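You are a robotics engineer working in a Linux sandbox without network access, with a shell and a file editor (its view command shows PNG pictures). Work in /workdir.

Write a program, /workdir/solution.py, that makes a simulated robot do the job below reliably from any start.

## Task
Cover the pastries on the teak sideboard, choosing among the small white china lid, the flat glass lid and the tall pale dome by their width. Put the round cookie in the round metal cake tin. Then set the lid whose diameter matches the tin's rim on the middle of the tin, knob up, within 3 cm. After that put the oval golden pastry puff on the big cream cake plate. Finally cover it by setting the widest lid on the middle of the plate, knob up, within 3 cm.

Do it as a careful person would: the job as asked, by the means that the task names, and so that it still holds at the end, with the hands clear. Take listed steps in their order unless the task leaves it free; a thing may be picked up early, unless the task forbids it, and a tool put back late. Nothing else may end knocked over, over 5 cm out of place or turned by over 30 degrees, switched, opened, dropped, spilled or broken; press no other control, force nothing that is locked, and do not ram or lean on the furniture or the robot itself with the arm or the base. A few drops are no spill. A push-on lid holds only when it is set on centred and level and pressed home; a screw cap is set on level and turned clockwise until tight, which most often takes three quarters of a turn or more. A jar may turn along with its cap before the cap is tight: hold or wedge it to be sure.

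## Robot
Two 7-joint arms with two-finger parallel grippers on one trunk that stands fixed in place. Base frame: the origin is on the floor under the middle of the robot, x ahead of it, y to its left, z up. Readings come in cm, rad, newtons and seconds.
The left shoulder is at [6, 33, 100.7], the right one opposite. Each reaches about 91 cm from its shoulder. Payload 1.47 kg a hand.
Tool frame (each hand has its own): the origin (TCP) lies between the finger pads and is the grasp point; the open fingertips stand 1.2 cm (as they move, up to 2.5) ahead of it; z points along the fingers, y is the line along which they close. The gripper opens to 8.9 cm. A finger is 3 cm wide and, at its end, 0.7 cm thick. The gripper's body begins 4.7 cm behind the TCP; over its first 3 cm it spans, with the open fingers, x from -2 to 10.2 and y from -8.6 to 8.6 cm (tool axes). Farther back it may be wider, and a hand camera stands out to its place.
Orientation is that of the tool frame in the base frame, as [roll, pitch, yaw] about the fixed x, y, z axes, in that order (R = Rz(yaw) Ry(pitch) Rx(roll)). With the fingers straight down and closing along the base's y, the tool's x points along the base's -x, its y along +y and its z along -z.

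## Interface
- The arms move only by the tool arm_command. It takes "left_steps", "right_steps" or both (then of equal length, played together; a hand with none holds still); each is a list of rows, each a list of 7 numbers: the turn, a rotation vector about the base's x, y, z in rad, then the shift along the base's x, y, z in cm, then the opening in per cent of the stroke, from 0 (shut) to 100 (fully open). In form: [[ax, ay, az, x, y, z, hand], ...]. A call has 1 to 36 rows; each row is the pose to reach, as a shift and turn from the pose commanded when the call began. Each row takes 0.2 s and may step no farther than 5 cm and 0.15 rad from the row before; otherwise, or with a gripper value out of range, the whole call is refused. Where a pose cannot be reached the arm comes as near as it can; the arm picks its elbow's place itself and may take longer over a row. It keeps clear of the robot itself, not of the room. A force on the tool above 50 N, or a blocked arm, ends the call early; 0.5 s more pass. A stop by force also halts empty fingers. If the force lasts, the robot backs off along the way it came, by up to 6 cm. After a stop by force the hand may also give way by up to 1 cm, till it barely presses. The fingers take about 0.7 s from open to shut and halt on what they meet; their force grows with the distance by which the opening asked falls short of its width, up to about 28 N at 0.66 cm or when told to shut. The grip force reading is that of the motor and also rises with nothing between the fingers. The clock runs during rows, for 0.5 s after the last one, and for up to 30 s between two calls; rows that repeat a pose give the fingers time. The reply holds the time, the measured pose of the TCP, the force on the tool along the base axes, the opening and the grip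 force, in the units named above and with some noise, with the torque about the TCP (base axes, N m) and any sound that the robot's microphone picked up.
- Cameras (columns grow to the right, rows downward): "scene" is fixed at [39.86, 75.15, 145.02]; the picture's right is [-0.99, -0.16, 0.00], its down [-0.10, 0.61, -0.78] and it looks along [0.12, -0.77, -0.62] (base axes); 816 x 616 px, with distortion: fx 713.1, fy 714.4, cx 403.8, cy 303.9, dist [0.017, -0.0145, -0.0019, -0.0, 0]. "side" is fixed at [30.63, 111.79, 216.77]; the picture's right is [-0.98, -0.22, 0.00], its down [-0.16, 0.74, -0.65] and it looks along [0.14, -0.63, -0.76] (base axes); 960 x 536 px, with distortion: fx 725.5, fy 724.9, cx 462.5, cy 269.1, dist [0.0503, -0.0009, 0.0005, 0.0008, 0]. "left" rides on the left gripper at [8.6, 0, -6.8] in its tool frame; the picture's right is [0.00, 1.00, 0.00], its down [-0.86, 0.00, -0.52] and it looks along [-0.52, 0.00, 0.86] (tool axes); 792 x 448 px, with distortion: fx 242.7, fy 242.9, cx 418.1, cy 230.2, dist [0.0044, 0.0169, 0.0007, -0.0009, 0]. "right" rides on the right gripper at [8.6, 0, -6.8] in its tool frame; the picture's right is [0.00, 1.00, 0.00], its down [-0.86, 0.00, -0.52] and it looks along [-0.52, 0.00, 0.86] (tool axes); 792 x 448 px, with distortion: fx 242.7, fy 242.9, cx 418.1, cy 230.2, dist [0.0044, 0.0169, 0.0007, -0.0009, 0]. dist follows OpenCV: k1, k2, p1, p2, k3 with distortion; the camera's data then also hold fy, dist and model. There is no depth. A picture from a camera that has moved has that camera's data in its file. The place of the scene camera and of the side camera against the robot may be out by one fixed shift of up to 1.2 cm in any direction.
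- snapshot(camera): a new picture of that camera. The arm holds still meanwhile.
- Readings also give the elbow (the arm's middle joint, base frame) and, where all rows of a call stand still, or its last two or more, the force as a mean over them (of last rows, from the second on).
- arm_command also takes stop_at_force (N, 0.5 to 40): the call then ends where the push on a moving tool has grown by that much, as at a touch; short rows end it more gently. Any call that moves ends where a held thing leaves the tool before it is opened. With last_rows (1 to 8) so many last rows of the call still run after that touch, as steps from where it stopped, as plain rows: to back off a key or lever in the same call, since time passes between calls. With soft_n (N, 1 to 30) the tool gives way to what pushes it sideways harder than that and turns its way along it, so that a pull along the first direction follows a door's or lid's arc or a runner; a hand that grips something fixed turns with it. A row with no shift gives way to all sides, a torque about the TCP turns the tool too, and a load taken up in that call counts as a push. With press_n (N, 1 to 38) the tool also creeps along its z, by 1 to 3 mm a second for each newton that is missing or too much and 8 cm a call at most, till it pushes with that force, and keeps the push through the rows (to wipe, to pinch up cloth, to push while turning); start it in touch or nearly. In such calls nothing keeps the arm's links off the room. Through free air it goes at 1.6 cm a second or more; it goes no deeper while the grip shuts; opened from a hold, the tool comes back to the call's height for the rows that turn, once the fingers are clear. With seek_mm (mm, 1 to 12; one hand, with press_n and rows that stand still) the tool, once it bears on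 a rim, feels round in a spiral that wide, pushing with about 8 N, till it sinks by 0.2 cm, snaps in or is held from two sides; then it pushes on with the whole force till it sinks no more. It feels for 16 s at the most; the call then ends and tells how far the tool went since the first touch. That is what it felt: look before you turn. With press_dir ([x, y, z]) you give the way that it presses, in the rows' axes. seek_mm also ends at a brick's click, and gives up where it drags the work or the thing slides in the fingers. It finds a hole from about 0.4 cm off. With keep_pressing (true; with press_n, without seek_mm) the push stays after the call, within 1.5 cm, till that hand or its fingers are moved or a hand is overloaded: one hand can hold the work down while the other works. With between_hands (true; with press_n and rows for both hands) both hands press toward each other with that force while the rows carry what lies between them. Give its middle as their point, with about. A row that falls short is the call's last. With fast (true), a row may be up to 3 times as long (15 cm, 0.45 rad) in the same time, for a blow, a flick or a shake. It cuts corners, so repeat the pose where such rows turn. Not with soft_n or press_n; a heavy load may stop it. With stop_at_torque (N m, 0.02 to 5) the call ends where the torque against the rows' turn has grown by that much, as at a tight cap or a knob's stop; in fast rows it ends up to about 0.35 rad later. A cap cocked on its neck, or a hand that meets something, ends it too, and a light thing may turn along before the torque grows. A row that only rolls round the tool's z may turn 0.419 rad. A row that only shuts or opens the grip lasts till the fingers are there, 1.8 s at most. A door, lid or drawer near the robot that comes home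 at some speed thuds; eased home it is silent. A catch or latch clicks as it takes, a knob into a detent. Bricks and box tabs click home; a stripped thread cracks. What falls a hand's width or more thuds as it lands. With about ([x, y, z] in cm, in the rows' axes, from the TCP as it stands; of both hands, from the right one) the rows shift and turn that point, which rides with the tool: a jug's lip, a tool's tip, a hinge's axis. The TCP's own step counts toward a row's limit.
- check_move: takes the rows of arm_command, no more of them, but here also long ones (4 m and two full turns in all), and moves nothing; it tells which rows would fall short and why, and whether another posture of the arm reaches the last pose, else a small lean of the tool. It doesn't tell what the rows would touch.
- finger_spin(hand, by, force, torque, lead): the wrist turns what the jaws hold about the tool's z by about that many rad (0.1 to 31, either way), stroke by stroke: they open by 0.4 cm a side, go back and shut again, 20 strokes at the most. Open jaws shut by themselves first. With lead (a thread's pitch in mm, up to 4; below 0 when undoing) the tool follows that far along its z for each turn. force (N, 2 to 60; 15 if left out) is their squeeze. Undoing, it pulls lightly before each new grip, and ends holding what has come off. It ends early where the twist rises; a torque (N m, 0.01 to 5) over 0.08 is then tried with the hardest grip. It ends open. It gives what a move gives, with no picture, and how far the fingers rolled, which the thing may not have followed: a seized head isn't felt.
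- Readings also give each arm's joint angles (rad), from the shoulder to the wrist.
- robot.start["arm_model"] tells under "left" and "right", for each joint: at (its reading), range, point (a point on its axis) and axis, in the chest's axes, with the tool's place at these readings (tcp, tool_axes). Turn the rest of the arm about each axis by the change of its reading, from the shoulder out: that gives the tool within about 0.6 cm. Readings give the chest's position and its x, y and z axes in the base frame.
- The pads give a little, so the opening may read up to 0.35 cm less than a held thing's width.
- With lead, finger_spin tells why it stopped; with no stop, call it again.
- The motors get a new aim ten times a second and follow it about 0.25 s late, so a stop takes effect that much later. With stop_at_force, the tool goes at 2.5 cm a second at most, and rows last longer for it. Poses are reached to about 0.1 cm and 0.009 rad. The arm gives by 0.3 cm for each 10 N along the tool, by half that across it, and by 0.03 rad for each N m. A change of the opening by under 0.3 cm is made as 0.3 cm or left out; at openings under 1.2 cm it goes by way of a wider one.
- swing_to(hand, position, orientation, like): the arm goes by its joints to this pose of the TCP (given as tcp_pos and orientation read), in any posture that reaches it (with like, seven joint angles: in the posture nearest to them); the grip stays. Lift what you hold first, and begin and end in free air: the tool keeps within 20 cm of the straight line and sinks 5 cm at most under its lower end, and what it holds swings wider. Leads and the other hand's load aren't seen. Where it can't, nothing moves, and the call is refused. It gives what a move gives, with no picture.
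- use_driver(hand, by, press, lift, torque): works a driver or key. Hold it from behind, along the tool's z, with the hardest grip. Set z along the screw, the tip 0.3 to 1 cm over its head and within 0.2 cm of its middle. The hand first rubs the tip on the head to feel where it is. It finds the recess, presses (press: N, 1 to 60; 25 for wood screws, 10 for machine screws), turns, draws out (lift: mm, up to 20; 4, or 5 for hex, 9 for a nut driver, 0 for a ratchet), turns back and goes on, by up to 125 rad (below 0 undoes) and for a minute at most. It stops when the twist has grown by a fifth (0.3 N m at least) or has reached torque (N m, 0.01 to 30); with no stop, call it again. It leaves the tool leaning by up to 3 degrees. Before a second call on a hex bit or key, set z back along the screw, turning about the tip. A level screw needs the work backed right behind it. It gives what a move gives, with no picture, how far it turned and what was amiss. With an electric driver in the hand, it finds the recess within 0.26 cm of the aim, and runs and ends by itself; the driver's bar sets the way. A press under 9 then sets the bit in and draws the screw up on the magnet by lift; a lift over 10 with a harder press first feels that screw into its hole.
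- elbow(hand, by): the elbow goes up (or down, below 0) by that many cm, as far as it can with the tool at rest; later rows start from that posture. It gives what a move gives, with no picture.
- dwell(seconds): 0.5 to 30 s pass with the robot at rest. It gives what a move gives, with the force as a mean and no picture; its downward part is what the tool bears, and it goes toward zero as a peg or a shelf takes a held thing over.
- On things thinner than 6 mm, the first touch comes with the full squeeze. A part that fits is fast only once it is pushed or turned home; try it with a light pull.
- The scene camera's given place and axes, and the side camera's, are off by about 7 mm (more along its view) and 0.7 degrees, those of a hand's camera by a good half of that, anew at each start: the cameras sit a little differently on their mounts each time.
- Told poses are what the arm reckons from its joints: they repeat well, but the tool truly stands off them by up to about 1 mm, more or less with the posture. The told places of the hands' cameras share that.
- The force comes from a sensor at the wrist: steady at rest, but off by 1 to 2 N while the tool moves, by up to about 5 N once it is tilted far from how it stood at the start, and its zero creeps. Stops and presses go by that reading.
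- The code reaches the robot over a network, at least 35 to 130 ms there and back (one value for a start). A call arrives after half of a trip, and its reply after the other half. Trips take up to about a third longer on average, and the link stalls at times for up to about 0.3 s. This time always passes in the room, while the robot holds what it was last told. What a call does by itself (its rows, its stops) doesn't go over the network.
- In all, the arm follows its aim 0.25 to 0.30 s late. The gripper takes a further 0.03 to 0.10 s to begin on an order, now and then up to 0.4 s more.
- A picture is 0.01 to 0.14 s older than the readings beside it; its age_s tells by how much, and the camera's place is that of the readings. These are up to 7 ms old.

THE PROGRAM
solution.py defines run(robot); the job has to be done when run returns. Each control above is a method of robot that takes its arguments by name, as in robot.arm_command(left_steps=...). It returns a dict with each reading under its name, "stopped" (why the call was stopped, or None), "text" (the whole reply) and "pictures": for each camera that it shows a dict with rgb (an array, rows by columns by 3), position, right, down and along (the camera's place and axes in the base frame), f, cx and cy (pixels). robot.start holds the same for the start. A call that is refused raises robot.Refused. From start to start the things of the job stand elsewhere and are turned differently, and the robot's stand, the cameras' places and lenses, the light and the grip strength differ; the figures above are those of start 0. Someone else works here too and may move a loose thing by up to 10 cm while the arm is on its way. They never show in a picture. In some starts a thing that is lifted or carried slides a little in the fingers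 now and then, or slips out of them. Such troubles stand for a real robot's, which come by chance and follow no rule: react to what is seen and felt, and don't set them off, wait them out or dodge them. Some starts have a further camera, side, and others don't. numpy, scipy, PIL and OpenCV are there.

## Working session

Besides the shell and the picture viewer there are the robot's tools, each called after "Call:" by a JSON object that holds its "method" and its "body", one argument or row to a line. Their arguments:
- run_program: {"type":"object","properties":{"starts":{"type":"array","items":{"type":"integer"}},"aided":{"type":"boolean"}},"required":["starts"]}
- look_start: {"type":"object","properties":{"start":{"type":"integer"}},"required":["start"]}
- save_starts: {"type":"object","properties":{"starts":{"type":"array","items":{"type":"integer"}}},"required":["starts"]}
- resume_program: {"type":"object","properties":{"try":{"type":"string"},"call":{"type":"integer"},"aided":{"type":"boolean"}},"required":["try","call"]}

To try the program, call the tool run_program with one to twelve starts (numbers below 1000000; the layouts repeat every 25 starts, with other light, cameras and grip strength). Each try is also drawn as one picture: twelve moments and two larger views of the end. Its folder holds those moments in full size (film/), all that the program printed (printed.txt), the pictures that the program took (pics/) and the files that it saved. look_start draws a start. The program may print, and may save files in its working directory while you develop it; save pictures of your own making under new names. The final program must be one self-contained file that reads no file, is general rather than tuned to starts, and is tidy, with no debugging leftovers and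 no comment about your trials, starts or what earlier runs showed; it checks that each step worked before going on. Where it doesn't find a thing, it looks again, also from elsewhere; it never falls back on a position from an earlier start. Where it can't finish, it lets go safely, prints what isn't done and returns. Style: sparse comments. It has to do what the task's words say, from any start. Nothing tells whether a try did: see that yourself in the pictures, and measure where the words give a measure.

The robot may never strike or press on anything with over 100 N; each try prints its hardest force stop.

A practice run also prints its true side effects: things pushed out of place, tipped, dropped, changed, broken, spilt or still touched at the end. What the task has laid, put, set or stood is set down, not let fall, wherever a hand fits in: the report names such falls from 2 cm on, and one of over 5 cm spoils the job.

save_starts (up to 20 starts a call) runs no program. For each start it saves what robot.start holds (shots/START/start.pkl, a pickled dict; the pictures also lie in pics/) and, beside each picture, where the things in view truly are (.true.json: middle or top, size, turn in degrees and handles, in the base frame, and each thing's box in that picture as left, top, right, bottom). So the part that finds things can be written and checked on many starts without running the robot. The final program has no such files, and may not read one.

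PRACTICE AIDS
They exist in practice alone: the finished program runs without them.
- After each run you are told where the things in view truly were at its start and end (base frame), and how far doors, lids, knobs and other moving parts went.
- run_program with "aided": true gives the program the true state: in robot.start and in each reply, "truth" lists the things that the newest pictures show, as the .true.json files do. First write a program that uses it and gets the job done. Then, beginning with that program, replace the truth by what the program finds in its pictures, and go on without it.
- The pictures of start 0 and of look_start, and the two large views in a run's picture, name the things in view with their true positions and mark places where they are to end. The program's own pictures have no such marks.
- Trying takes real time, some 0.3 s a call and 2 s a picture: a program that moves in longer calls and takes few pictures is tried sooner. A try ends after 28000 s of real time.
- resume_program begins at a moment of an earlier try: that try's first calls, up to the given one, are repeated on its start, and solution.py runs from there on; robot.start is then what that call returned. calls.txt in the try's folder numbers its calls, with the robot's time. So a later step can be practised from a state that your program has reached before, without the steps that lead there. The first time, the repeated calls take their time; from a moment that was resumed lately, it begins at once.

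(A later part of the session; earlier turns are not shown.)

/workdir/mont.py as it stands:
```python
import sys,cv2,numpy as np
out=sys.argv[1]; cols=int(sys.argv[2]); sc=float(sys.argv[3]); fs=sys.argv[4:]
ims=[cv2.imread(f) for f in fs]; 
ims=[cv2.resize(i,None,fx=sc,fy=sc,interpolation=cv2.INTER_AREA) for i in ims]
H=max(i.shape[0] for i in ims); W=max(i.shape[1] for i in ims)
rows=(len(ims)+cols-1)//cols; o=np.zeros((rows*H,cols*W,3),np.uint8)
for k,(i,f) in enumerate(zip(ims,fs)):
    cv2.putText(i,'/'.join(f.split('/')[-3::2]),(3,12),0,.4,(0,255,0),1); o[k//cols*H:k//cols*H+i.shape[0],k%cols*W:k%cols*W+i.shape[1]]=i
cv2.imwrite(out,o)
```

Call:
{"method": "run_program", "body": {
  "starts": [8012,8013,8014,8015,8016,8017,8018,8019,8020,8021,8022,8023]
}}

```text
start 8012: the program ran to its end; ended at 193 s after 140 calls; force stops 0; side effects: none; picture: runs/127_start8012/film.png
truly, at the start (base frame, cm): cashew cookie middle [55.9, -22.0, 83.4], turned -104.0 degrees; round cake tin middle [59.0, -5.0, 86.0], turned -90.0 degrees; glass pot lid middle [79.0, -4.0, 85.2], turned -90.0 degrees; curry puff middle [49.3, -25.7, 84.3], turned -80.0 degrees; cake plate middle [63.0, 20.0, 83.9], turned -90.0 degrees; cake dome middle [72.7, -24.0, 89.5], turned -90.0 degrees; china mug lid middle [52.0, 37.0, 84.5], turned -90.0 degrees; big black oven door middle [48.0, -62.4, 103.1], turned to 0.0 degrees (shut 0.0, open 88.0)
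truly, at the end (base frame, cm): cashew cookie middle [58.8, -5.0, 83.7], turned -62.0 degrees; round cake tin middle [59.0, -5.0, 86.0], turned -90.0 degrees; glass pot lid middle [58.9, -4.9, 91.2], turned -90.0 degrees; cake plate middle [63.0, 20.0, 83.9], turned -90.0 degrees; cake dome middle [63.0, 19.9, 90.5], turned -96.0 degrees; big black oven door middle [48.0, -62.4, 103.1], turned to 0.0 degrees (shut 0.0, open 88.0); pink towel middle [56.4, -66.0, 117.3], its own corners [[45.9, -33.8, 103.7], [47.0, -100.9, 104.9], [77.2, -98.2, 113.3], [77.1, -34.3, 113.0]], 69% lying open; back blind slat middle [87.0, -2.8, 145.5], turned to 0.1 degrees (shut -2.0, open 70.0); back blind slat middle [87.0, 4.9, 145.5], turned to 0.1 degrees (shut -2.0, open 70.0); back blind slat middle [87.0, -10.4, 145.5], turned to 0.1 degrees (shut -2.0, open 70.0)
truly, parts that move: big black oven door turns from 0 (shut) to 88 (open) degrees: 0 at the start, 0 to 0 on the way, 0 at the end; back blind slat turns from -2 (shut) to 70 (open) degrees: 0 at the start, 0 to 0.1 on the way, 0.1 at the end; back blind slat turns from -2 (shut) to 70 (open) degrees: 0 at the start, 0 to 0.1 on the way, 0.1 at the end; teak sideboard eighth door turns from 0 (shut) to 100 (open) degrees: 0 at the start, 0 to 0 on the way, 0 at the end; back blind slat turns from -2 (shut) to 70 (open) degrees: 0.1 at the start, 0.1 to 0.1 on the way, 0.1 at the end

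start 8013: the program ran to its end; ended at 155 s after 113 calls; force stops 0; side effects: none; picture: runs/127_start8013/film.png
truly, at the start (base frame, cm): cashew cookie middle [50.6, -20.6, 83.4], turned -103.0 degrees; round cake tin middle [54.0, -5.0, 86.0], turned -90.0 degrees; glass pot lid middle [74.0, -4.0, 85.2], turned -90.0 degrees; curry puff middle [46.6, -29.3, 84.3], turned 108.0 degrees; cake plate middle [58.0, 20.0, 83.9], turned -90.0 degrees; cake dome middle [67.7, -24.0, 89.5], turned -90.0 degrees; china mug lid middle [47.0, 37.0, 84.5], turned -90.0 degrees; drinking glass middle [56.0, 45.0, 88.8], turned -90.0 degrees; drinking glass middle [70.0, 37.0, 88.8], turned -90.0 degrees
truly, at the end (base frame, cm): cashew cookie middle [54.0, -4.9, 83.7], turned -100.0 degrees; round cake tin middle [54.0, -5.0, 86.0], turned -90.0 degrees; glass pot lid middle [53.9, -4.9, 91.2], turned -91.0 degrees; cake plate middle [58.0, 20.0, 83.9], turned -90.0 degrees; cake dome middle [58.1, 19.9, 90.5], turned -84.0 degrees; big black oven door middle [43.0, -62.4, 103.1], turned to 0.0 degrees (shut 0.0, open 88.0); pink towel middle [51.4, -66.0, 117.3], its own corners [[40.9, -33.8, 103.7], [42.0, -100.9, 104.9], [72.2, -98.2, 113.3], [72.1, -34.3, 113.0]], 69% lying open; back blind slat middle [82.0, -2.8, 145.5], turned to 0.0 degrees (shut -2.0, open 70.0); back blind slat middle [82.0, 4.9, 145.5], turned to 0.0 degrees (shut -2.0, open 70.0)
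truly, parts that move: big black oven door turns from 0 (shut) to 88 (open) degrees: 0 at the start, 0 to 0 on the way, 0 at the end; back blind slat turns from -2 (shut) to 70 (open) degrees: 0 at the start, 0 to 0 on the way, 0 at the end; back blind slat turns from -2 (shut) to 70 (open) degrees: 0 at the start, 0 to 0 on the way, 0 at the end; teak sideboard eighth door turns from 0 (shut) to 100 (open) degrees: 0 at the start, 0 to 0 on the way, 0 at the end; back blind slat turns from -2 (shut) to 70 (open) degrees: 0 at the start, 0 to 0 on the way, 0 at the end; back blind slat turns from -2 (shut) to 70 (open) degrees: 0 at the start, 0 to 0 on the way, 0 at the end

start 8014: the program ran to its end; ended at 162 s after 124 calls; force stops 0; side effects: none; picture: runs/127_start8014/film.png
truly, at the start (base frame, cm): cashew cookie middle [49.6, -13.6, 83.4], turned -145.0 degrees; round cake tin middle [58.4, 1.7, 86.0], turned 91.0 degrees; glass pot lid middle [79.0, 1.0, 85.2], turned -90.0 degrees; curry puff middle [51.8, -23.2, 84.3], turned 73.0 degrees; cake plate middle [63.0, 25.0, 83.9], turned -90.0 degrees; cake dome middle [72.7, -19.0, 89.5], turned -90.0 degrees; china mug lid middle [52.0, 42.0, 84.5], turned -90.0 degrees; drinking glass middle [61.0, 50.0, 88.8], turned -90.0 degrees; drinking glass middle [75.0, 42.0, 88.8], turned -90.0 degrees
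truly, at the end (base frame, cm): cashew cookie middle [58.6, 1.6, 83.7], turned -147.0 degrees; round cake tin middle [58.4, 1.7, 86.0], turned 91.0 degrees; glass pot lid middle [58.3, 1.9, 91.2], turned -83.0 degrees; cake plate middle [63.0, 25.0, 83.9], turned -90.0 degrees; cake dome middle [63.1, 25.0, 90.5], turned -95.0 degrees; big black oven door middle [48.0, -57.4, 103.1], turned to 0.0 degrees (shut 0.0, open 88.0); pink towel middle [56.4, -61.0, 117.3], its own corners [[45.9, -28.8, 103.7], [47.0, -95.9, 104.9], [77.2, -93.2, 113.3], [77.1, -29.3, 113.0]], 69% lying open; back blind slat middle [87.0, 2.2, 145.5], turned to 0.0 degrees (shut -2.0, open 70.0); back blind slat middle [87.0, 9.9, 145.5], turned to 0.0 degrees (shut -2.0, open 70.0)
truly, parts that move: big black oven door turns from 0 (shut) to 88 (open) degrees: 0 at the start, 0 to 0 on the way, 0 at the end; back blind slat turns from -2 (shut) to 70 (open) degrees: 0 at the start, 0 to 0 on the way, 0 at the end; back blind slat turns from -2 (shut) to 70 (open) degrees: 0 at the start, 0 to 0 on the way, 0 at the end; back blind slat turns from -2 (shut) to 70 (open) degrees: 0 at the start, 0 to 0 on the way, 0 at the end; teak sideboard eighth door turns from 0 (shut) to 100 (open) degrees: 0 at the start, 0 to 0 on the way, 0 at the end

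start 8015: the program ran to its end; ended at 253 s after 211 calls; force stops 0; side effects: none; picture: runs/127_start8015/film.png
truly, at the start (base frame, cm): cashew cookie middle [61.5, -14.7, 83.4], turned -56.0 degrees; round cake tin middle [64.0, 0.0, 86.0], turned -90.0 degrees; glass pot lid middle [84.0, 1.0, 85.2], turned -90.0 degrees; curry puff middle [55.5, -21.9, 84.3], turned 7.0 degrees; cake plate middle [68.0, 25.0, 83.9], turned -90.0 degrees; cake dome middle [77.7, -19.0, 89.5], turned -90.0 degrees; big black oven door middle [53.0, -57.4, 103.1], turned to 0.0 degrees (shut 0.0, open 88.0); pink towel middle [61.4, -61.0, 117.3], its own corners [[51.1, -29.0, 103.6], [52.1, -95.9, 104.9], [82.2, -93.2, 113.3], [82.1, -29.3, 113.0]], 68% lying open; big black oven timer dial middle [51.8, -88.5, 95.4], turned to 0.0 degrees (shut 0.0, open 180.0); big black oven middle [69.4, -61.0, 101.2], turned -90.0 degrees; china mug lid middle [57.0, 42.0, 84.5], turned -90.0 degrees
truly, at the end (base frame, cm): cashew cookie middle [63.9, 0.4, 83.7], turned -122.0 degrees; round cake tin middle [64.0, 0.0, 86.0], turned -90.0 degrees; glass pot lid middle [63.9, 0.2, 91.2], turned -75.0 degrees; cake plate middle [68.0, 25.0, 83.9], turned -90.0 degrees; cake dome middle [67.5, 25.0, 90.5], turned -131.0 degrees; big black oven door middle [53.0, -57.4, 103.1], turned to 0.0 degrees (shut 0.0, open 88.0); pink towel middle [61.4, -61.0, 117.3], its own corners [[51.1, -29.0, 103.6], [52.1, -95.9, 104.9], [82.2, -93.2, 113.3], [82.1, -29.3, 113.0]], 68% lying open
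truly, parts that move: big black oven door turns from 0 (shut) to 88 (open) degrees: 0 at the start, 0 to 0 on the way, 0 at the end; big black oven timer dial turns from 0 (shut) to 180 (open) degrees: 0 at the start, 0 to 0 on the way, 0 at the end; teak sideboard eighth door turns from 0 (shut) to 100 (open) degrees: 0 at the start, 0 to 0 on the way, 0 at the end; back blind slat turns from -2 (shut) to 70 (open) degrees: 0 at the start, 0 to 0 on the way, 0 at the end; back blind slat turns from -2 (shut) to 70 (open) degrees: 0 at the start, 0 to 0 on the way, 0 at the end; back blind slat turns from -2 (shut) to 70 (open) degrees: 0 at the start, 0 to 0 on the way, 0 at the end; back blind slat turns from -2 (shut) to 70 (open) degrees: 0 at the start, 0 to 0 on the way, 0 at the end; back blind slat turns from -2 (shut) to 70 (open) degrees: 0 at the start, 0 to 0 on the way, 0 at the end
Trying again: the glass lid slipped out
Trying again: the dome slipped out

start 8016: the program ran to its end; ended at 188 s after 146 calls; force stops 0; side effects: none; picture: runs/127_start8016/film.png
truly, at the start (base frame, cm): cashew cookie middle [57.5, -13.8, 83.4], turned -74.0 degrees; round cake tin middle [59.0, 0.0, 86.0], turned -90.0 degrees; glass pot lid middle [79.0, 1.0, 85.2], turned -90.0 degrees; curry puff middle [51.0, -23.3, 84.3], turned 69.0 degrees; cake plate middle [63.0, 25.0, 83.9], turned -90.0 degrees; cake dome middle [72.7, -19.0, 89.5], turned -90.0 degrees; china mug lid middle [52.0, 42.0, 84.5], turned -90.0 degrees; drinking glass middle [61.0, 50.0, 88.8], turned -90.0 degrees; drinking glass middle [75.0, 42.0, 88.8], turned -90.0 degrees
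truly, at the end (base frame, cm): cashew cookie middle [59.0, 0.0, 83.7], turned -74.0 degrees; round cake tin middle [59.0, 0.0, 86.0], turned -90.0 degrees; glass pot lid middle [59.0, -0.1, 91.2], turned -90.0 degrees; cake plate middle [63.0, 25.0, 83.9], turned -90.0 degrees; cake dome middle [63.2, 24.7, 90.5], turned -90.0 degrees; big black oven door middle [48.0, -57.4, 103.1], turned to 0.0 degrees (shut 0.0, open 88.0); pink towel middle [56.4, -61.0, 117.3], its own corners [[45.9, -28.8, 103.7], [47.0, -95.9, 104.9], [77.2, -93.2, 113.3], [77.1, -29.3, 113.0]], 69% lying open; back blind slat middle [87.0, 2.2, 145.5], turned to 0.0 degrees (shut -2.0, open 70.0); back blind slat middle [87.0, 9.9, 145.5], turned to 0.0 degrees (shut -2.0, open 70.0); back blind slat middle [87.0, -5.4, 145.5], turned to 0.0 degrees (shut -2.0, open 70.0)
truly, parts that move: big black oven door turns from 0 (shut) to 88 (open) degrees: 0 at the start, 0 to 0 on the way, 0 at the end; back blind slat turns from -2 (shut) to 70 (open) degrees: 0 at the start, 0 to 0 on the way, 0 at the end; back blind slat turns from -2 (shut) to 70 (open) degrees: 0 at the start, 0 to 0 on the way, 0 at the end; back blind slat turns from -2 (shut) to 70 (open) degrees: 0 at the start, 0 to 0 on the way, 0 at the end; teak sideboard eighth door turns from 0 (shut) to 100 (open) degrees: 0 at the start, 0 to 0 on the way, 0 at the end; back blind slat turns from -2 (shut) to 70 (open) degrees: 0 at the start, 0 to 0 on the way, 0 at the end; back blind slat turns from -2 (shut) to 70 (open) degrees: 0 at the start, 0 to 0 on the way, 0 at the end

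start 8017: the program ran to its end; ended at 223 s after 168 calls; force stops 0; side effects: none; picture: runs/127_start8017/film.png
truly, at the start (base frame, cm): cashew cookie middle [50.6, -12.4, 83.4], turned 178.0 degrees; round cake tin middle [59.0, 0.0, 86.0], turned -90.0 degrees; glass pot lid middle [79.0, 1.0, 85.2], turned -90.0 degrees; curry puff middle [49.7, -23.5, 84.3], turned 24.0 degrees; cake plate middle [63.0, 25.0, 83.9], turned -90.0 degrees; cake dome middle [72.7, -19.0, 89.5], turned -90.0 degrees; china mug lid middle [52.0, 42.0, 84.5], turned -90.0 degrees; big black oven door middle [48.0, -57.4, 103.1], turned to 0.0 degrees (shut 0.0, open 88.0)
truly, at the end (base frame, cm): cashew cookie middle [58.8, 0.1, 83.7], turned 177.0 degrees; round cake tin middle [59.0, 0.0, 86.0], turned -90.0 degrees; glass pot lid middle [58.8, -0.1, 91.2], turned -112.0 degrees; cake plate middle [63.0, 25.0, 83.9], turned -90.0 degrees; cake dome middle [62.9, 24.7, 90.5], turned -90.0 degrees; big black oven door middle [48.0, -57.4, 103.1], turned to 0.0 degrees (shut 0.0, open 88.0); pink towel middle [56.4, -61.0, 117.3], its own corners [[45.9, -28.8, 103.7], [47.0, -95.9, 104.9], [77.2, -93.2, 113.3], [77.1, -29.3, 113.0]], 69% lying open; back blind slat middle [87.0, 2.2, 145.5], turned to 0.0 degrees (shut -2.0, open 70.0); back blind slat middle [87.0, 9.9, 145.5], turned to 0.0 degrees (shut -2.0, open 70.0)
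truly, parts that move: big black oven door turns from 0 (shut) to 88 (open) degrees: 0 at the start, 0 to 0 on the way, 0 at the end; teak sideboard eighth door turns from 0 (shut) to 100 (open) degrees: 0 at the start, 0 to 0 on the way, 0 at the end; back blind slat turns from -2 (shut) to 70 (open) degrees: 0 at the start, 0 to 0 on the way, 0 at the end; back blind slat turns from -2 (shut) to 70 (open) degrees: 0 at the start, 0 to 0 on the way, 0 at the end; back blind slat turns from -2 (shut) to 70 (open) degrees: 0 at the start, 0 to 0 on the way, 0 at the end; back blind slat turns from -2 (shut) to 70 (open) degrees: 0 at the start, 0 to 0 on the way, 0 at the end; back blind slat turns from -2 (shut) to 70 (open) degrees: 0 at the start, 0 to 0 on the way, 0 at the end

start 8018: the program ran to its end; ended at 188 s after 145 calls; force stops 0; side effects: none; picture: runs/127_start8018/film.png
truly, at the start (base frame, cm): cashew cookie middle [52.7, -13.4, 83.4], turned 139.0 degrees; round cake tin middle [59.0, 0.0, 86.0], turned -90.0 degrees; glass pot lid middle [79.0, 1.0, 85.2], turned -90.0 degrees; curry puff middle [56.6, -23.6, 84.3], turned -118.0 degrees; cake plate middle [63.0, 25.0, 83.9], turned -90.0 degrees; cake dome middle [72.7, -19.0, 89.5], turned -90.0 degrees; china mug lid middle [52.0, 42.0, 84.5], turned -90.0 degrees
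truly, at the end (base frame, cm): cashew cookie middle [59.1, 0.1, 83.7], turned 135.0 degrees; round cake tin middle [59.0, 0.0, 86.0], turned -90.0 degrees; glass pot lid middle [59.1, 0.1, 91.2], turned -90.0 degrees; cake plate middle [63.0, 25.0, 83.9], turned -90.0 degrees; cake dome middle [63.2, 25.1, 90.5], turned -95.0 degrees; big black oven door middle [48.0, -57.4, 103.1], turned to 0.0 degrees (shut 0.0, open 88.0); pink towel middle [56.4, -61.0, 117.3], its own corners [[46.1, -29.0, 103.6], [47.1, -95.9, 104.9], [77.2, -93.3, 113.3], [77.1, -29.3, 113.0]], 68% lying open; back blind slat middle [87.0, 2.2, 145.5], turned to 0.0 degrees (shut -2.0, open 70.0); back blind slat middle [87.0, 9.9, 145.5], turned to 0.0 degrees (shut -2.0, open 70.0)
truly, parts that move: big black oven door turns from 0 (shut) to 88 (open) degrees: 0 at the start, 0 to 0 on the way, 0 at the end; back blind slat turns from -2 (shut) to 70 (open) degrees: 0 at the start, 0 to 0 on the way, 0 at the end; back blind slat turns from -2 (shut) to 70 (open) degrees: 0 at the start, 0 to 0 on the way, 0 at the end; teak sideboard eighth door turns from 0 (shut) to 100 (open) degrees: 0 at the start, 0 to 0 on the way, 0 at the end; back blind slat turns from -2 (shut) to 70 (open) degrees: 0 at the start, 0 to 0 on the way, 0 at the end; back blind slat turns from -2 (shut) to 70 (open) degrees: 0 at the start, 0 to 0 on the way, 0 at the end

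start 8019: the program ran to its end; ended at 227 s after 162 calls; force stops 0; side effects: none; picture: runs/127_start8019/film.png
truly, at the start (base frame, cm): cashew cookie middle [65.7, -14.2, 83.4], turned 70.0 degrees; round cake tin middle [69.0, 0.0, 86.0], turned -90.0 degrees; glass pot lid middle [89.0, 1.0, 85.2], turned -90.0 degrees; curry puff middle [64.0, -25.0, 84.3], turned -90.0 degrees; cake plate middle [73.0, 25.0, 83.9], turned -90.0 degrees; cake dome middle [82.7, -19.0, 89.5], turned -90.0 degrees; big black oven door middle [58.0, -57.4, 103.1], turned to 0.0 degrees (shut 0.0, open 88.0)
truly, at the end (base frame, cm): cashew cookie middle [69.1, 0.5, 83.7], turned 93.0 degrees; round cake tin middle [69.0, 0.0, 86.0], turned -90.0 degrees; glass pot lid middle [69.0, 0.5, 91.2], turned -90.0 degrees; curry puff middle [73.3, 25.6, 85.1], turned -86.0 degrees; cake plate middle [73.0, 25.0, 83.9], turned -90.0 degrees; cake dome middle [72.7, 25.1, 90.5], turned -7.0 degrees
truly, parts that move: big black oven door turns from 0 (shut) to 88 (open) degrees: 0 at the start, 0 to 0 on the way, 0 at the end; teak sideboard eighth door turns from 0 (shut) to 100 (open) degrees: 0 at the start, 0 to 0 on the way, 0 at the end
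Trying again: the cookie slipped out

start 8020: the program ran to its end; ended at 143 s after 112 calls; force stops 0; side effects: none; picture: runs/127_start8020/film.png
truly, at the start (base frame, cm): cashew cookie middle [51.8, -18.4, 83.4], turned -115.0 degrees; round cake tin middle [54.0, -5.0, 86.0], turned -90.0 degrees; glass pot lid middle [74.0, -4.0, 85.2], turned -90.0 degrees; curry puff middle [46.9, -28.5, 84.3], turned -136.0 degrees; cake plate middle [58.0, 20.0, 83.9], turned -90.0 degrees; cake dome middle [67.7, -24.0, 89.5], turned -90.0 degrees; china mug lid middle [47.0, 37.0, 84.5], turned -90.0 degrees; drinking glass middle [56.0, 45.0, 88.8], turned -90.0 degrees; big black oven door middle [43.0, -62.4, 103.1], turned to 0.0 degrees (shut 0.0, open 88.0)
truly, at the end (base frame, cm): cashew cookie middle [54.0, -4.6, 83.7], turned -117.0 degrees; round cake tin middle [54.0, -5.0, 86.0], turned -90.0 degrees; glass pot lid middle [53.9, -4.7, 91.2], turned -105.0 degrees; cake plate middle [58.0, 20.0, 83.9], turned -90.0 degrees; cake dome middle [58.1, 20.2, 90.5], turned -93.0 degrees; big black oven door middle [43.0, -62.4, 103.1], turned to 0.0 degrees (shut 0.0, open 88.0); pink towel middle [51.4, -66.0, 117.3], its own corners [[40.9, -33.8, 103.7], [42.0, -100.9, 104.9], [72.2, -98.2, 113.3], [72.1, -34.3, 113.0]], 69% lying open; back blind slat middle [82.0, -2.8, 145.5], turned to 0.0 degrees (shut -2.0, open 70.0); back blind slat middle [82.0, 4.9, 145.5], turned to 0.0 degrees (shut -2.0, open 70.0)
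truly, parts that move: big black oven door turns from 0 (shut) to 88 (open) degrees: 0 at the start, 0 to 0 on the way, 0 at the end; back blind slat turns from -2 (shut) to 70 (open) degrees: 0 at the start, 0 to 0 on the way, 0 at the end; back blind slat turns from -2 (shut) to 70 (open) degrees: 0 at the start, 0 to 0 on the way, 0 at the end; teak sideboard eighth door turns from 0 (shut) to 100 (open) degrees: 0 at the start, 0 to 0 on the way, 0 at the end

start 8021: the program ran to its end; ended at 187 s after 138 calls; force stops 0; side effects: none; picture: runs/127_start8021/film.png
truly, at the start (base frame, cm): cashew cookie middle [52.6, -20.1, 83.4], turned -178.0 degrees; round cake tin middle [54.0, -5.0, 86.0], turned -90.0 degrees; glass pot lid middle [74.0, -4.0, 85.2], turned -90.0 degrees; curry puff middle [51.7, -30.4, 84.3], turned 166.0 degrees; cake plate middle [58.0, 20.0, 83.9], turned -90.0 degrees; cake dome middle [67.7, -24.0, 89.5], turned -90.0 degrees; china mug lid middle [47.0, 37.0, 84.5], turned -90.0 degrees; drinking glass middle [56.0, 45.0, 88.8], turned -90.0 degrees; big black oven door middle [43.0, -62.3, 103.1], turned to 0.0 degrees (shut 0.0, open 88.0); drinking glass middle [70.0, 37.0, 88.8], turned -90.0 degrees
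truly, at the end (base frame, cm): cashew cookie middle [53.8, -5.2, 83.7], turned 176.0 degrees; round cake tin middle [54.0, -5.0, 86.0], turned -90.0 degrees; glass pot lid middle [53.8, -5.1, 91.2], turned -90.0 degrees; cake plate middle [58.0, 20.0, 83.9], turned -90.0 degrees; cake dome middle [58.0, 19.7, 90.5], turned -91.0 degrees; big black oven door middle [43.0, -62.3, 103.1], turned to 0.0 degrees (shut 0.0, open 88.0); pink towel middle [51.4, -66.0, 117.3], its own corners [[40.9, -33.8, 103.7], [42.1, -100.9, 104.9], [72.2, -98.2, 113.3], [72.1, -34.3, 113.0]], 69% lying open; back blind slat middle [82.0, -2.8, 145.5], turned to 0.0 degrees (shut -2.0, open 70.0); back blind slat middle [82.0, 4.9, 145.5], turned to -0.0 degrees (shut -2.0, open 70.0); back blind slat middle [82.0, -10.4, 145.5], turned to 0.0 degrees (shut -2.0, open 70.0)
truly, parts that move: big black oven door turns from 0 (shut) to 88 (open) degrees: 0 at the start, 0 to 0 on the way, 0 at the end; back blind slat turns from -2 (shut) to 70 (open) degrees: 0 at the start, 0 to 0 on the way, 0 at the end; back blind slat turns from -2 (shut) to 70 (open) degrees: 0 at the start, 0 to 0 on the way, -0 at the end; teak sideboard eighth door turns from 0 (shut) to 100 (open) degrees: 0 at the start, 0 to 0 on the way, 0 at the end; back blind slat turns from -2 (shut) to 70 (open) degrees: 0 at the start, 0 to 0 on the way, 0 at the end; back blind slat turns from -2 (shut) to 70 (open) degrees: 0 at the start, 0 to 0 on the way, 0 at the end; back blind slat turns from -2 (shut) to 70 (open) degrees: 0 at the start, 0 to 0 on the way, 0 at the end

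start 8022: the program ran to its end; ended at 206 s after 155 calls; force stops 0; side effects: none; picture: runs/127_start8022/film.png
truly, at the start (base frame, cm): cashew cookie middle [50.1, -14.8, 83.4], turned 79.0 degrees; round cake tin middle [59.0, 0.0, 86.0], turned -90.0 degrees; glass pot lid middle [79.0, 1.0, 85.2], turned -90.0 degrees; curry puff middle [57.9, -25.0, 84.3], turned -101.0 degrees; cake plate middle [63.0, 25.0, 83.9], turned -90.0 degrees; cake dome middle [72.7, -19.0, 89.5], turned -90.0 degrees; china mug lid middle [52.0, 42.0, 84.5], turned -90.0 degrees
truly, at the end (base frame, cm): cashew cookie middle [59.1, 0.2, 83.7], turned 73.0 degrees; round cake tin middle [59.0, 0.0, 86.0], turned -90.0 degrees; glass pot lid middle [59.0, 0.0, 91.2], turned -90.0 degrees; cake plate middle [63.0, 25.0, 83.9], turned -90.0 degrees; cake dome middle [63.2, 25.2, 90.5], turned -80.0 degrees; big black oven door middle [48.0, -57.4, 103.1], turned to 0.0 degrees (shut 0.0, open 88.0); pink towel middle [56.4, -61.0, 117.3], its own corners [[45.9, -28.8, 103.7], [47.0, -95.9, 104.9], [77.2, -93.2, 113.3], [77.1, -29.3, 113.0]], 69% lying open; back blind slat middle [87.0, 2.2, 145.5], turned to 0.0 degrees (shut -2.0, open 70.0); back blind slat middle [87.0, 9.9, 145.5], turned to 0.0 degrees (shut -2.0, open 70.0)
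truly, parts that move: big black oven door turns from 0 (shut) to 88 (open) degrees: 0 at the start, 0 to 0 on the way, 0 at the end; back blind slat turns from -2 (shut) to 70 (open) degrees: 0 at the start, 0 to 0 on the way, 0 at the end; back blind slat turns from -2 (shut) to 70 (open) degrees: 0 at the start, 0 to 0 on the way, 0 at the end; teak sideboard eighth door turns from 0 (shut) to 100 (open) degrees: 0 at the start, 0 to 0 on the way, 0 at the end; back blind slat turns from -2 (shut) to 70 (open) degrees: 0 at the start, 0 to 0 on the way, 0 at the end

start 8023: the program ran to its end; ended at 175 s after 135 calls; force stops 0; side effects: none; picture: runs/127_start8023/film.png
truly, at the start (base frame, cm): cashew cookie middle [49.4, -11.3, 83.4], turned 24.0 degrees; round cake tin middle [59.0, 5.0, 86.0], turned -90.0 degrees; glass pot lid middle [79.0, 6.0, 85.2], turned -90.0 degrees; curry puff middle [58.4, -18.5, 84.3], turned 75.0 degrees; cake plate middle [63.0, 30.0, 83.9], turned -90.0 degrees; cake dome middle [72.7, -14.0, 89.5], turned -90.0 degrees; china mug lid middle [52.0, 47.0, 84.5], turned -90.0 degrees; big black oven door middle [48.0, -52.4, 103.1], turned to 0.0 degrees (shut 0.0, open 88.0); drinking glass middle [61.0, 55.0, 88.8], turned -90.0 degrees
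truly, at the end (base frame, cm): cashew cookie middle [59.0, 5.2, 83.7], turned 23.0 degrees; round cake tin middle [59.0, 5.0, 86.0], turned -90.0 degrees; glass pot lid middle [59.1, 5.2, 91.2], turned -82.0 degrees; cake plate middle [63.0, 30.0, 83.9], turned -90.0 degrees; cake dome middle [63.1, 29.8, 90.5], turned -93.0 degrees; big black oven door middle [48.0, -52.4, 103.1], turned to 0.0 degrees (shut 0.0, open 88.0); pink towel middle [56.4, -56.0, 117.3], its own corners [[46.2, -23.9, 103.6], [47.1, -90.9, 104.9], [77.2, -88.2, 113.3], [77.1, -24.3, 113.0]], 69% lying open; back blind slat middle [87.0, 7.2, 145.5], turned to 0.0 degrees (shut -2.0, open 70.0); back blind slat middle [87.0, 14.9, 145.5], turned to 0.0 degrees (shut -2.0, open 70.0)
truly, parts that move: big black oven door turns from 0 (shut) to 88 (open) degrees: 0 at the start, 0 to 0 on the way, 0 at the end; teak sideboard eighth door turns from 0 (shut) to 100 (open) degrees: 0 at the start, 0 to 0 on the way, 0 at the end; back blind slat turns from -2 (shut) to 70 (open) degrees: 0 at the start, 0 to 0 on the way, 0 at the end; back blind slat turns from -2 (shut) to 70 (open) degrees: 0 at the start, 0 to 0 on the way, 0 at the end
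```

```bash
cd /workdir && cat puffm.sh && ./puffm.sh $(cd runs; ls -d 127_*) && for d in runs/127_*; do echo "$d: $(cat $d/printed.txt | tr '\n' '|')"; done; ls runs/127_start8015
```

```text
#!/bin/bash
# the scene picture taken while the dome hovers... and the one before the dome is lifted
cd /workdir; fs=""
for r in "$@"; do fs="$fs $(ls runs/$r/pics/*_scene.png | tail -4 | head -1)"; done
python mont.py m.png 4 0.5 $fs
runs/127_start8012: 
runs/127_start8013: 
runs/127_start8014: 
runs/127_start8015: Trying again: the glass lid slipped out|Trying again: the dome slipped out|
runs/127_start8016: 
runs/127_start8017: 
runs/127_start8018: 
runs/127_start8019: Trying again: the cookie slipped out|
runs/127_start8020: 
runs/127_start8021: 
runs/127_start8022: 
runs/127_start8023: 
calls.txt
film
film.png
pics
printed.txt
solution.py
```

View /workdir/m.png

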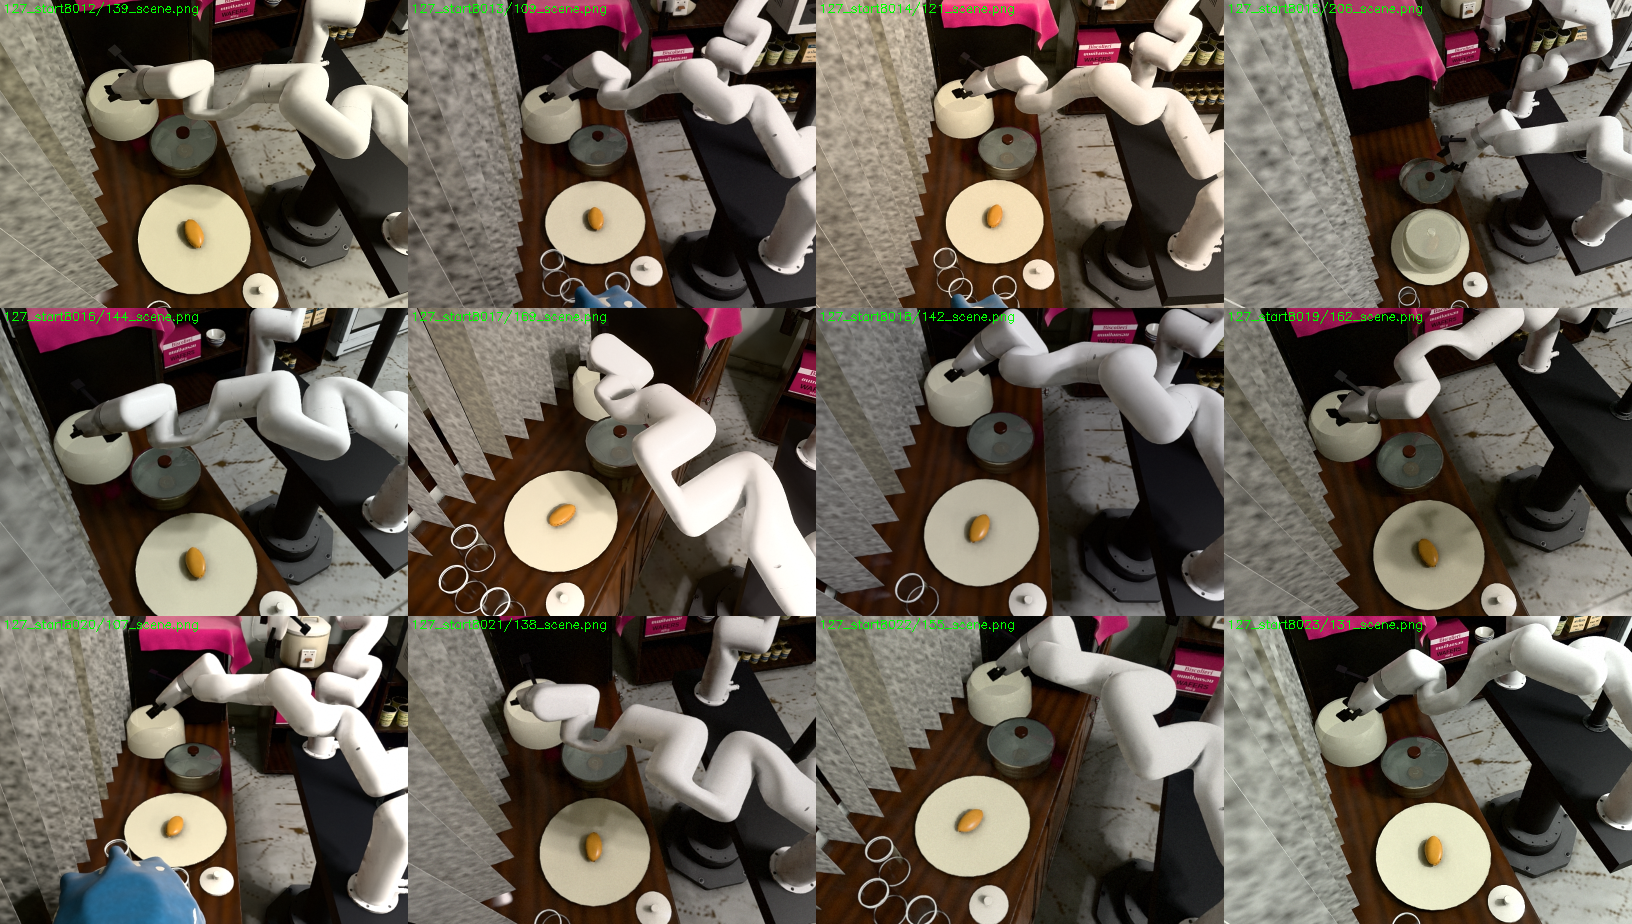

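```bash
cd /workdir && ls runs/127_start8015/pics/*_scene.png | tail -14 | xargs -n1 basename | tr '\n' ' ' && python mont.py m2.png 4 0.5 $(ls runs/127_start8015/pics/*_scene.png | tail -12)
```

```text
145_scene.png 153_scene.png 157_scene.png 163_scene.png 173_scene.png 177_scene.png 183_scene.png 190_scene.png 198_scene.png 202_scene.png 206_scene.png 212_scene.png 219_scene.png 227_scene.png 
```

View /workdir/m2.png

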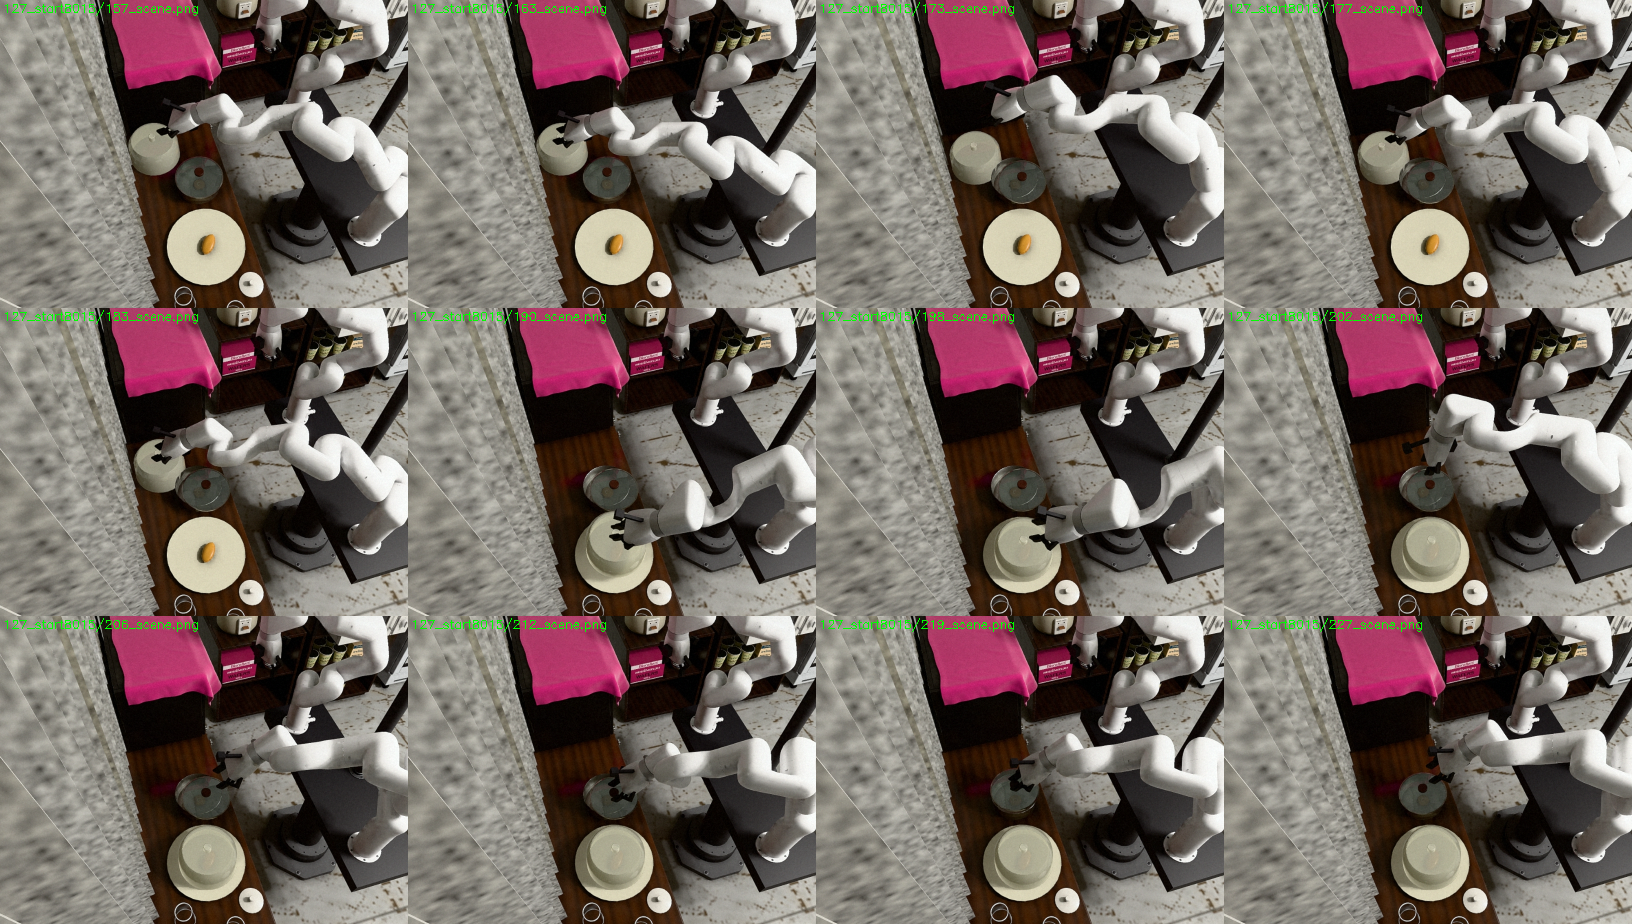

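View /workdir/runs/127_start8015/film.png

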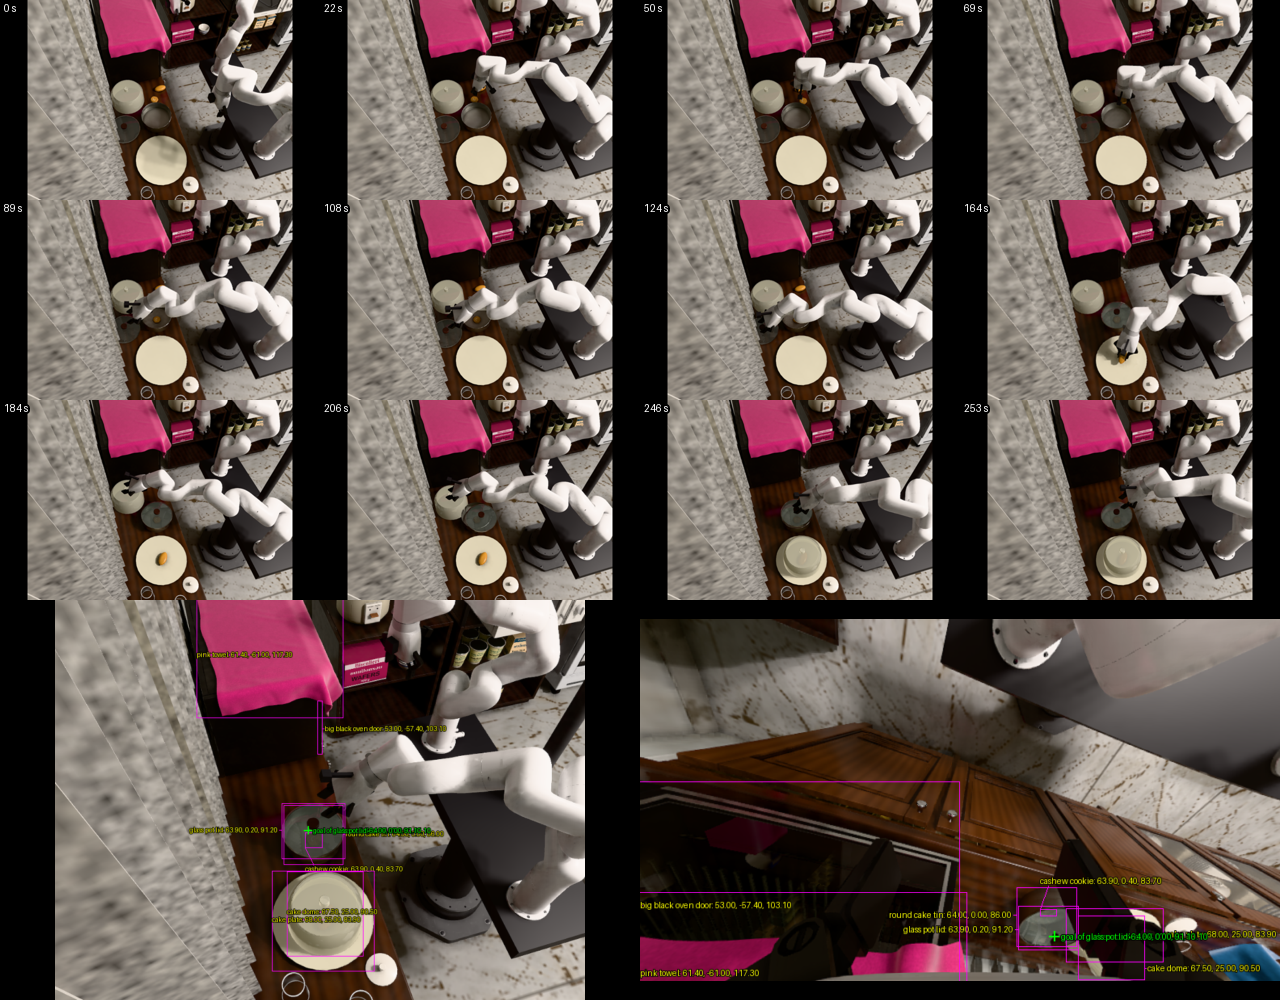

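```bash
cd /workdir && sed -n 145,165p runs/127_start8015/calls.txt | cut -c1-260; echo; for d in runs/125_* runs/127_*; do cmp -s $d/solution.py solution.py && echo -n "same " || echo -n "DIFF($d) "; done; echo; for d in runs/125_*; do echo "$d: $(cat $d/printed.txt | tr '\n' '|')"; done; grep -n "open(\|truth\|pickle\|imwrite\|\.save\|print(" solution.py; grep -n "#" solution.py | wc -l; grep -n "#" solution.py | cut -c1-170
```

```text
145 183.7 s arm_command
146 183.8 s snapshot
147 183.9 s snapshot
148 184.0 s snapshot
149 186.1 s arm_command
150 187.3 s arm_command
151 189.1 s arm_command
152 191.2 s arm_command
153 192.8 s arm_command
154 194.8 s arm_command
155 194.8 s snapshot
156 194.9 s snapshot
157 195.1 s snapshot
158 199.2 s arm_command
159 199.3 s snapshot
160 199.4 s snapshot
161 199.6 s snapshot
162 203.8 s arm_command
163 203.8 s snapshot
164 205.9 s arm_command
165 206.0 s snapshot

same same same same same same same same same same same same same same same same same same same same same same same same 
runs/125_start8000: 
runs/125_start8001: 
runs/125_start8002: Trying again: the cookie slipped out|Trying again: the puff slipped out|
runs/125_start8003: 
runs/125_start8004: Trying again: the puff slipped out|
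runs/125_start8005: 
runs/125_start8006: 
runs/125_start8007: 
runs/125_start8008: Trying again: the puff slipped out|
runs/125_start8009: 
runs/125_start8010: Trying again: the right arm did not keep to its way|
runs/125_start8011: 
1276:                print(f"Trying again: {trouble}")
1316:        print(f"Stopped: {trouble}. Not done: {'; '.join(job.undone)}.")
43
15:JAW_STEP = 0.35     # the smallest that the jaws make well
18:CAMERA = np.array([8.6, 0, -6.8])     # in the tool's axes
21:SHARES = np.r_[0:9, 8] / 8     # of a carry's way; at its end the hand sinks straight down
25:# What the arms keep out of, as spans of depth behind the sideboard's front edge, of distance left of
26:# the oven's side, and of height.
28:    [36.9, 55, -60, 150, 87.3, 230],   # blind
29:    [1, 41, -55, 0.5, 83, 120],        # oven
30:    [-2, 3, -55, 6.7, 109, 119],       # its handle and the towel that hangs over it
33:    [12, 33, 77, 90, 83, 95],          # drinking glasses
35:    [0, 45, 88, 150, 83, 145],         # covered appliance
38:# Edges to be matched in pictures: both ends, and the way out of the surface that ends there. Those of the
39:# room are given as above; those of a finger in the tool's axes, from the middle of its pad's tip.
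41:    "wood": [[1.5, 2, 83, 1.5, 40, 83, -1, 0, 0], [1.5, 45, 83, 1.5, 84, 83, -1, 0, 0],     # front edge
42:             [3.7, -60, 0, 3.3, 120, 0, -3, 0, 0], [4, -0.5, 83, 20, -0.5, 83, 0, -1, 0]],  # foot, foot of the oven
43:    "black": [[37.5, 0, 97, 37.3, 0, 110, 1, 0, 0]],                                        # back of the oven
44:    "pink": [[6, 0.3, 112.7, 31, 0.3, 112.3, 0, 0, -1]],                                    # towel
45:    "blue": [[12.4, 90.2, 83.2, 4.1, 95.1, 83.2, -0.6, -0.8, 0], [13.5, 90, 85, 15.2, 90, 103, 1, 0, 0]],  # cover
59:    rings: tuple            # level circles that outline it: (shift along its length, radius, height)
61:    height: float           # without the knob
62:    knob: tuple = None      # radius, top
63:    floor: float = None     # of a vessel
64:    pinch: tuple = None     # half length and half width of the part to hold, its height, lowest fingertip
65:    give: float = 0.0       # share of its width by which it yields to a firm hold
67:    at: np.ndarray = None   # middle of its base
69:    lean: tuple = (0, 0)    # rotation vector about the middle of its base
70:    width: float = None     # as measured
71:    dent: float = 0.0       # by which it was narrower than it should be when last held
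72:    lost: bool = True       # its place is not to be trusted
73:    fell: bool = False      # it last left the fingers by slipping
74:    margin: float = 0.0     # least clearance on the way to it; it grows with each bump
262:        self.limits[3] = 0.42, 2.6     # the elbow, from nearly stretched to as far folded as it is driven
437:        if thing.colour == "grey":      # the knob on the glass is dark; the others show only faintly
451:        self.way_back = {}     # the joint angles that a hand had before its wrist was turned over
499:        most = 36 if np.ptp(poses[:, 5]) < 2 else 22     # rows a call, which must turn by less than half a circle
864:    shy: float          # from 0 for a deep grip to 1 for the very fingertips
865:    swing: float        # turn between taking and setting down
866:    short: float        # how far short of the middle it is set down, to spare reach
867:    aside: np.ndarray   # shift of the hover pose
868:    path: list          # shifts and tips by which the thing is drawn out
869:    posture: tuple      # from which the arm comes, if not from its present one
872:        self.facing = self.heading + np.arctan(np.tan(self.roll) * np.sin(self.tilt))     # of the pads, seen from above
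1147:                self.set_gap(hand, gap + 0.8)     # a fine step needs a run-up
1285:                self.check(thing, views[:1])     # the hand's camera is the nearest, and has the last word
```

```bash
cd /workdir && python - <<'E'
from PIL import Image
ims=[Image.open(f'runs/127_start8015/pics/{n}_scene.png').crop((230,200,530,460)).resize((600,520),Image.LANCZOS) for n in (163,173,227)]
m=Image.new('RGB',(1800,520))
for i,im in enumerate(ims): m.paste(im,(600*i,0))
m.save('m3.png')
E
```

```text
(no output)
```

View /workdir/m3.png

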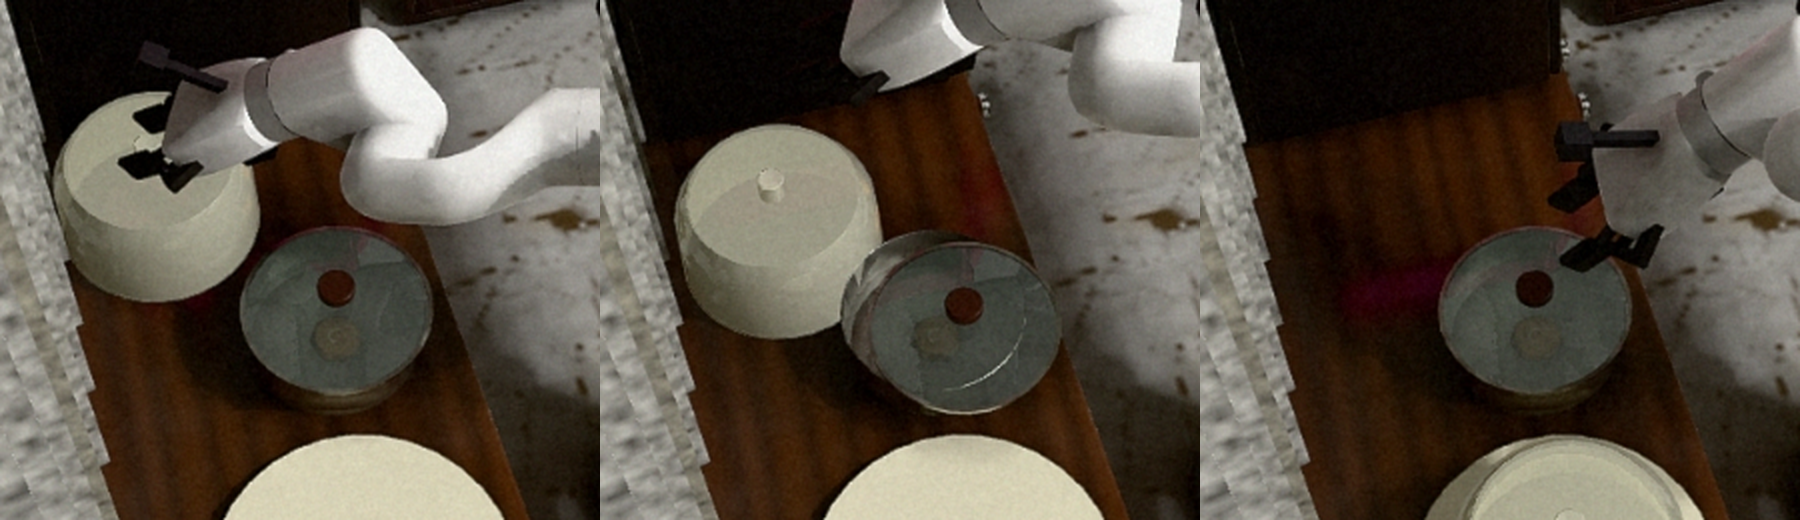

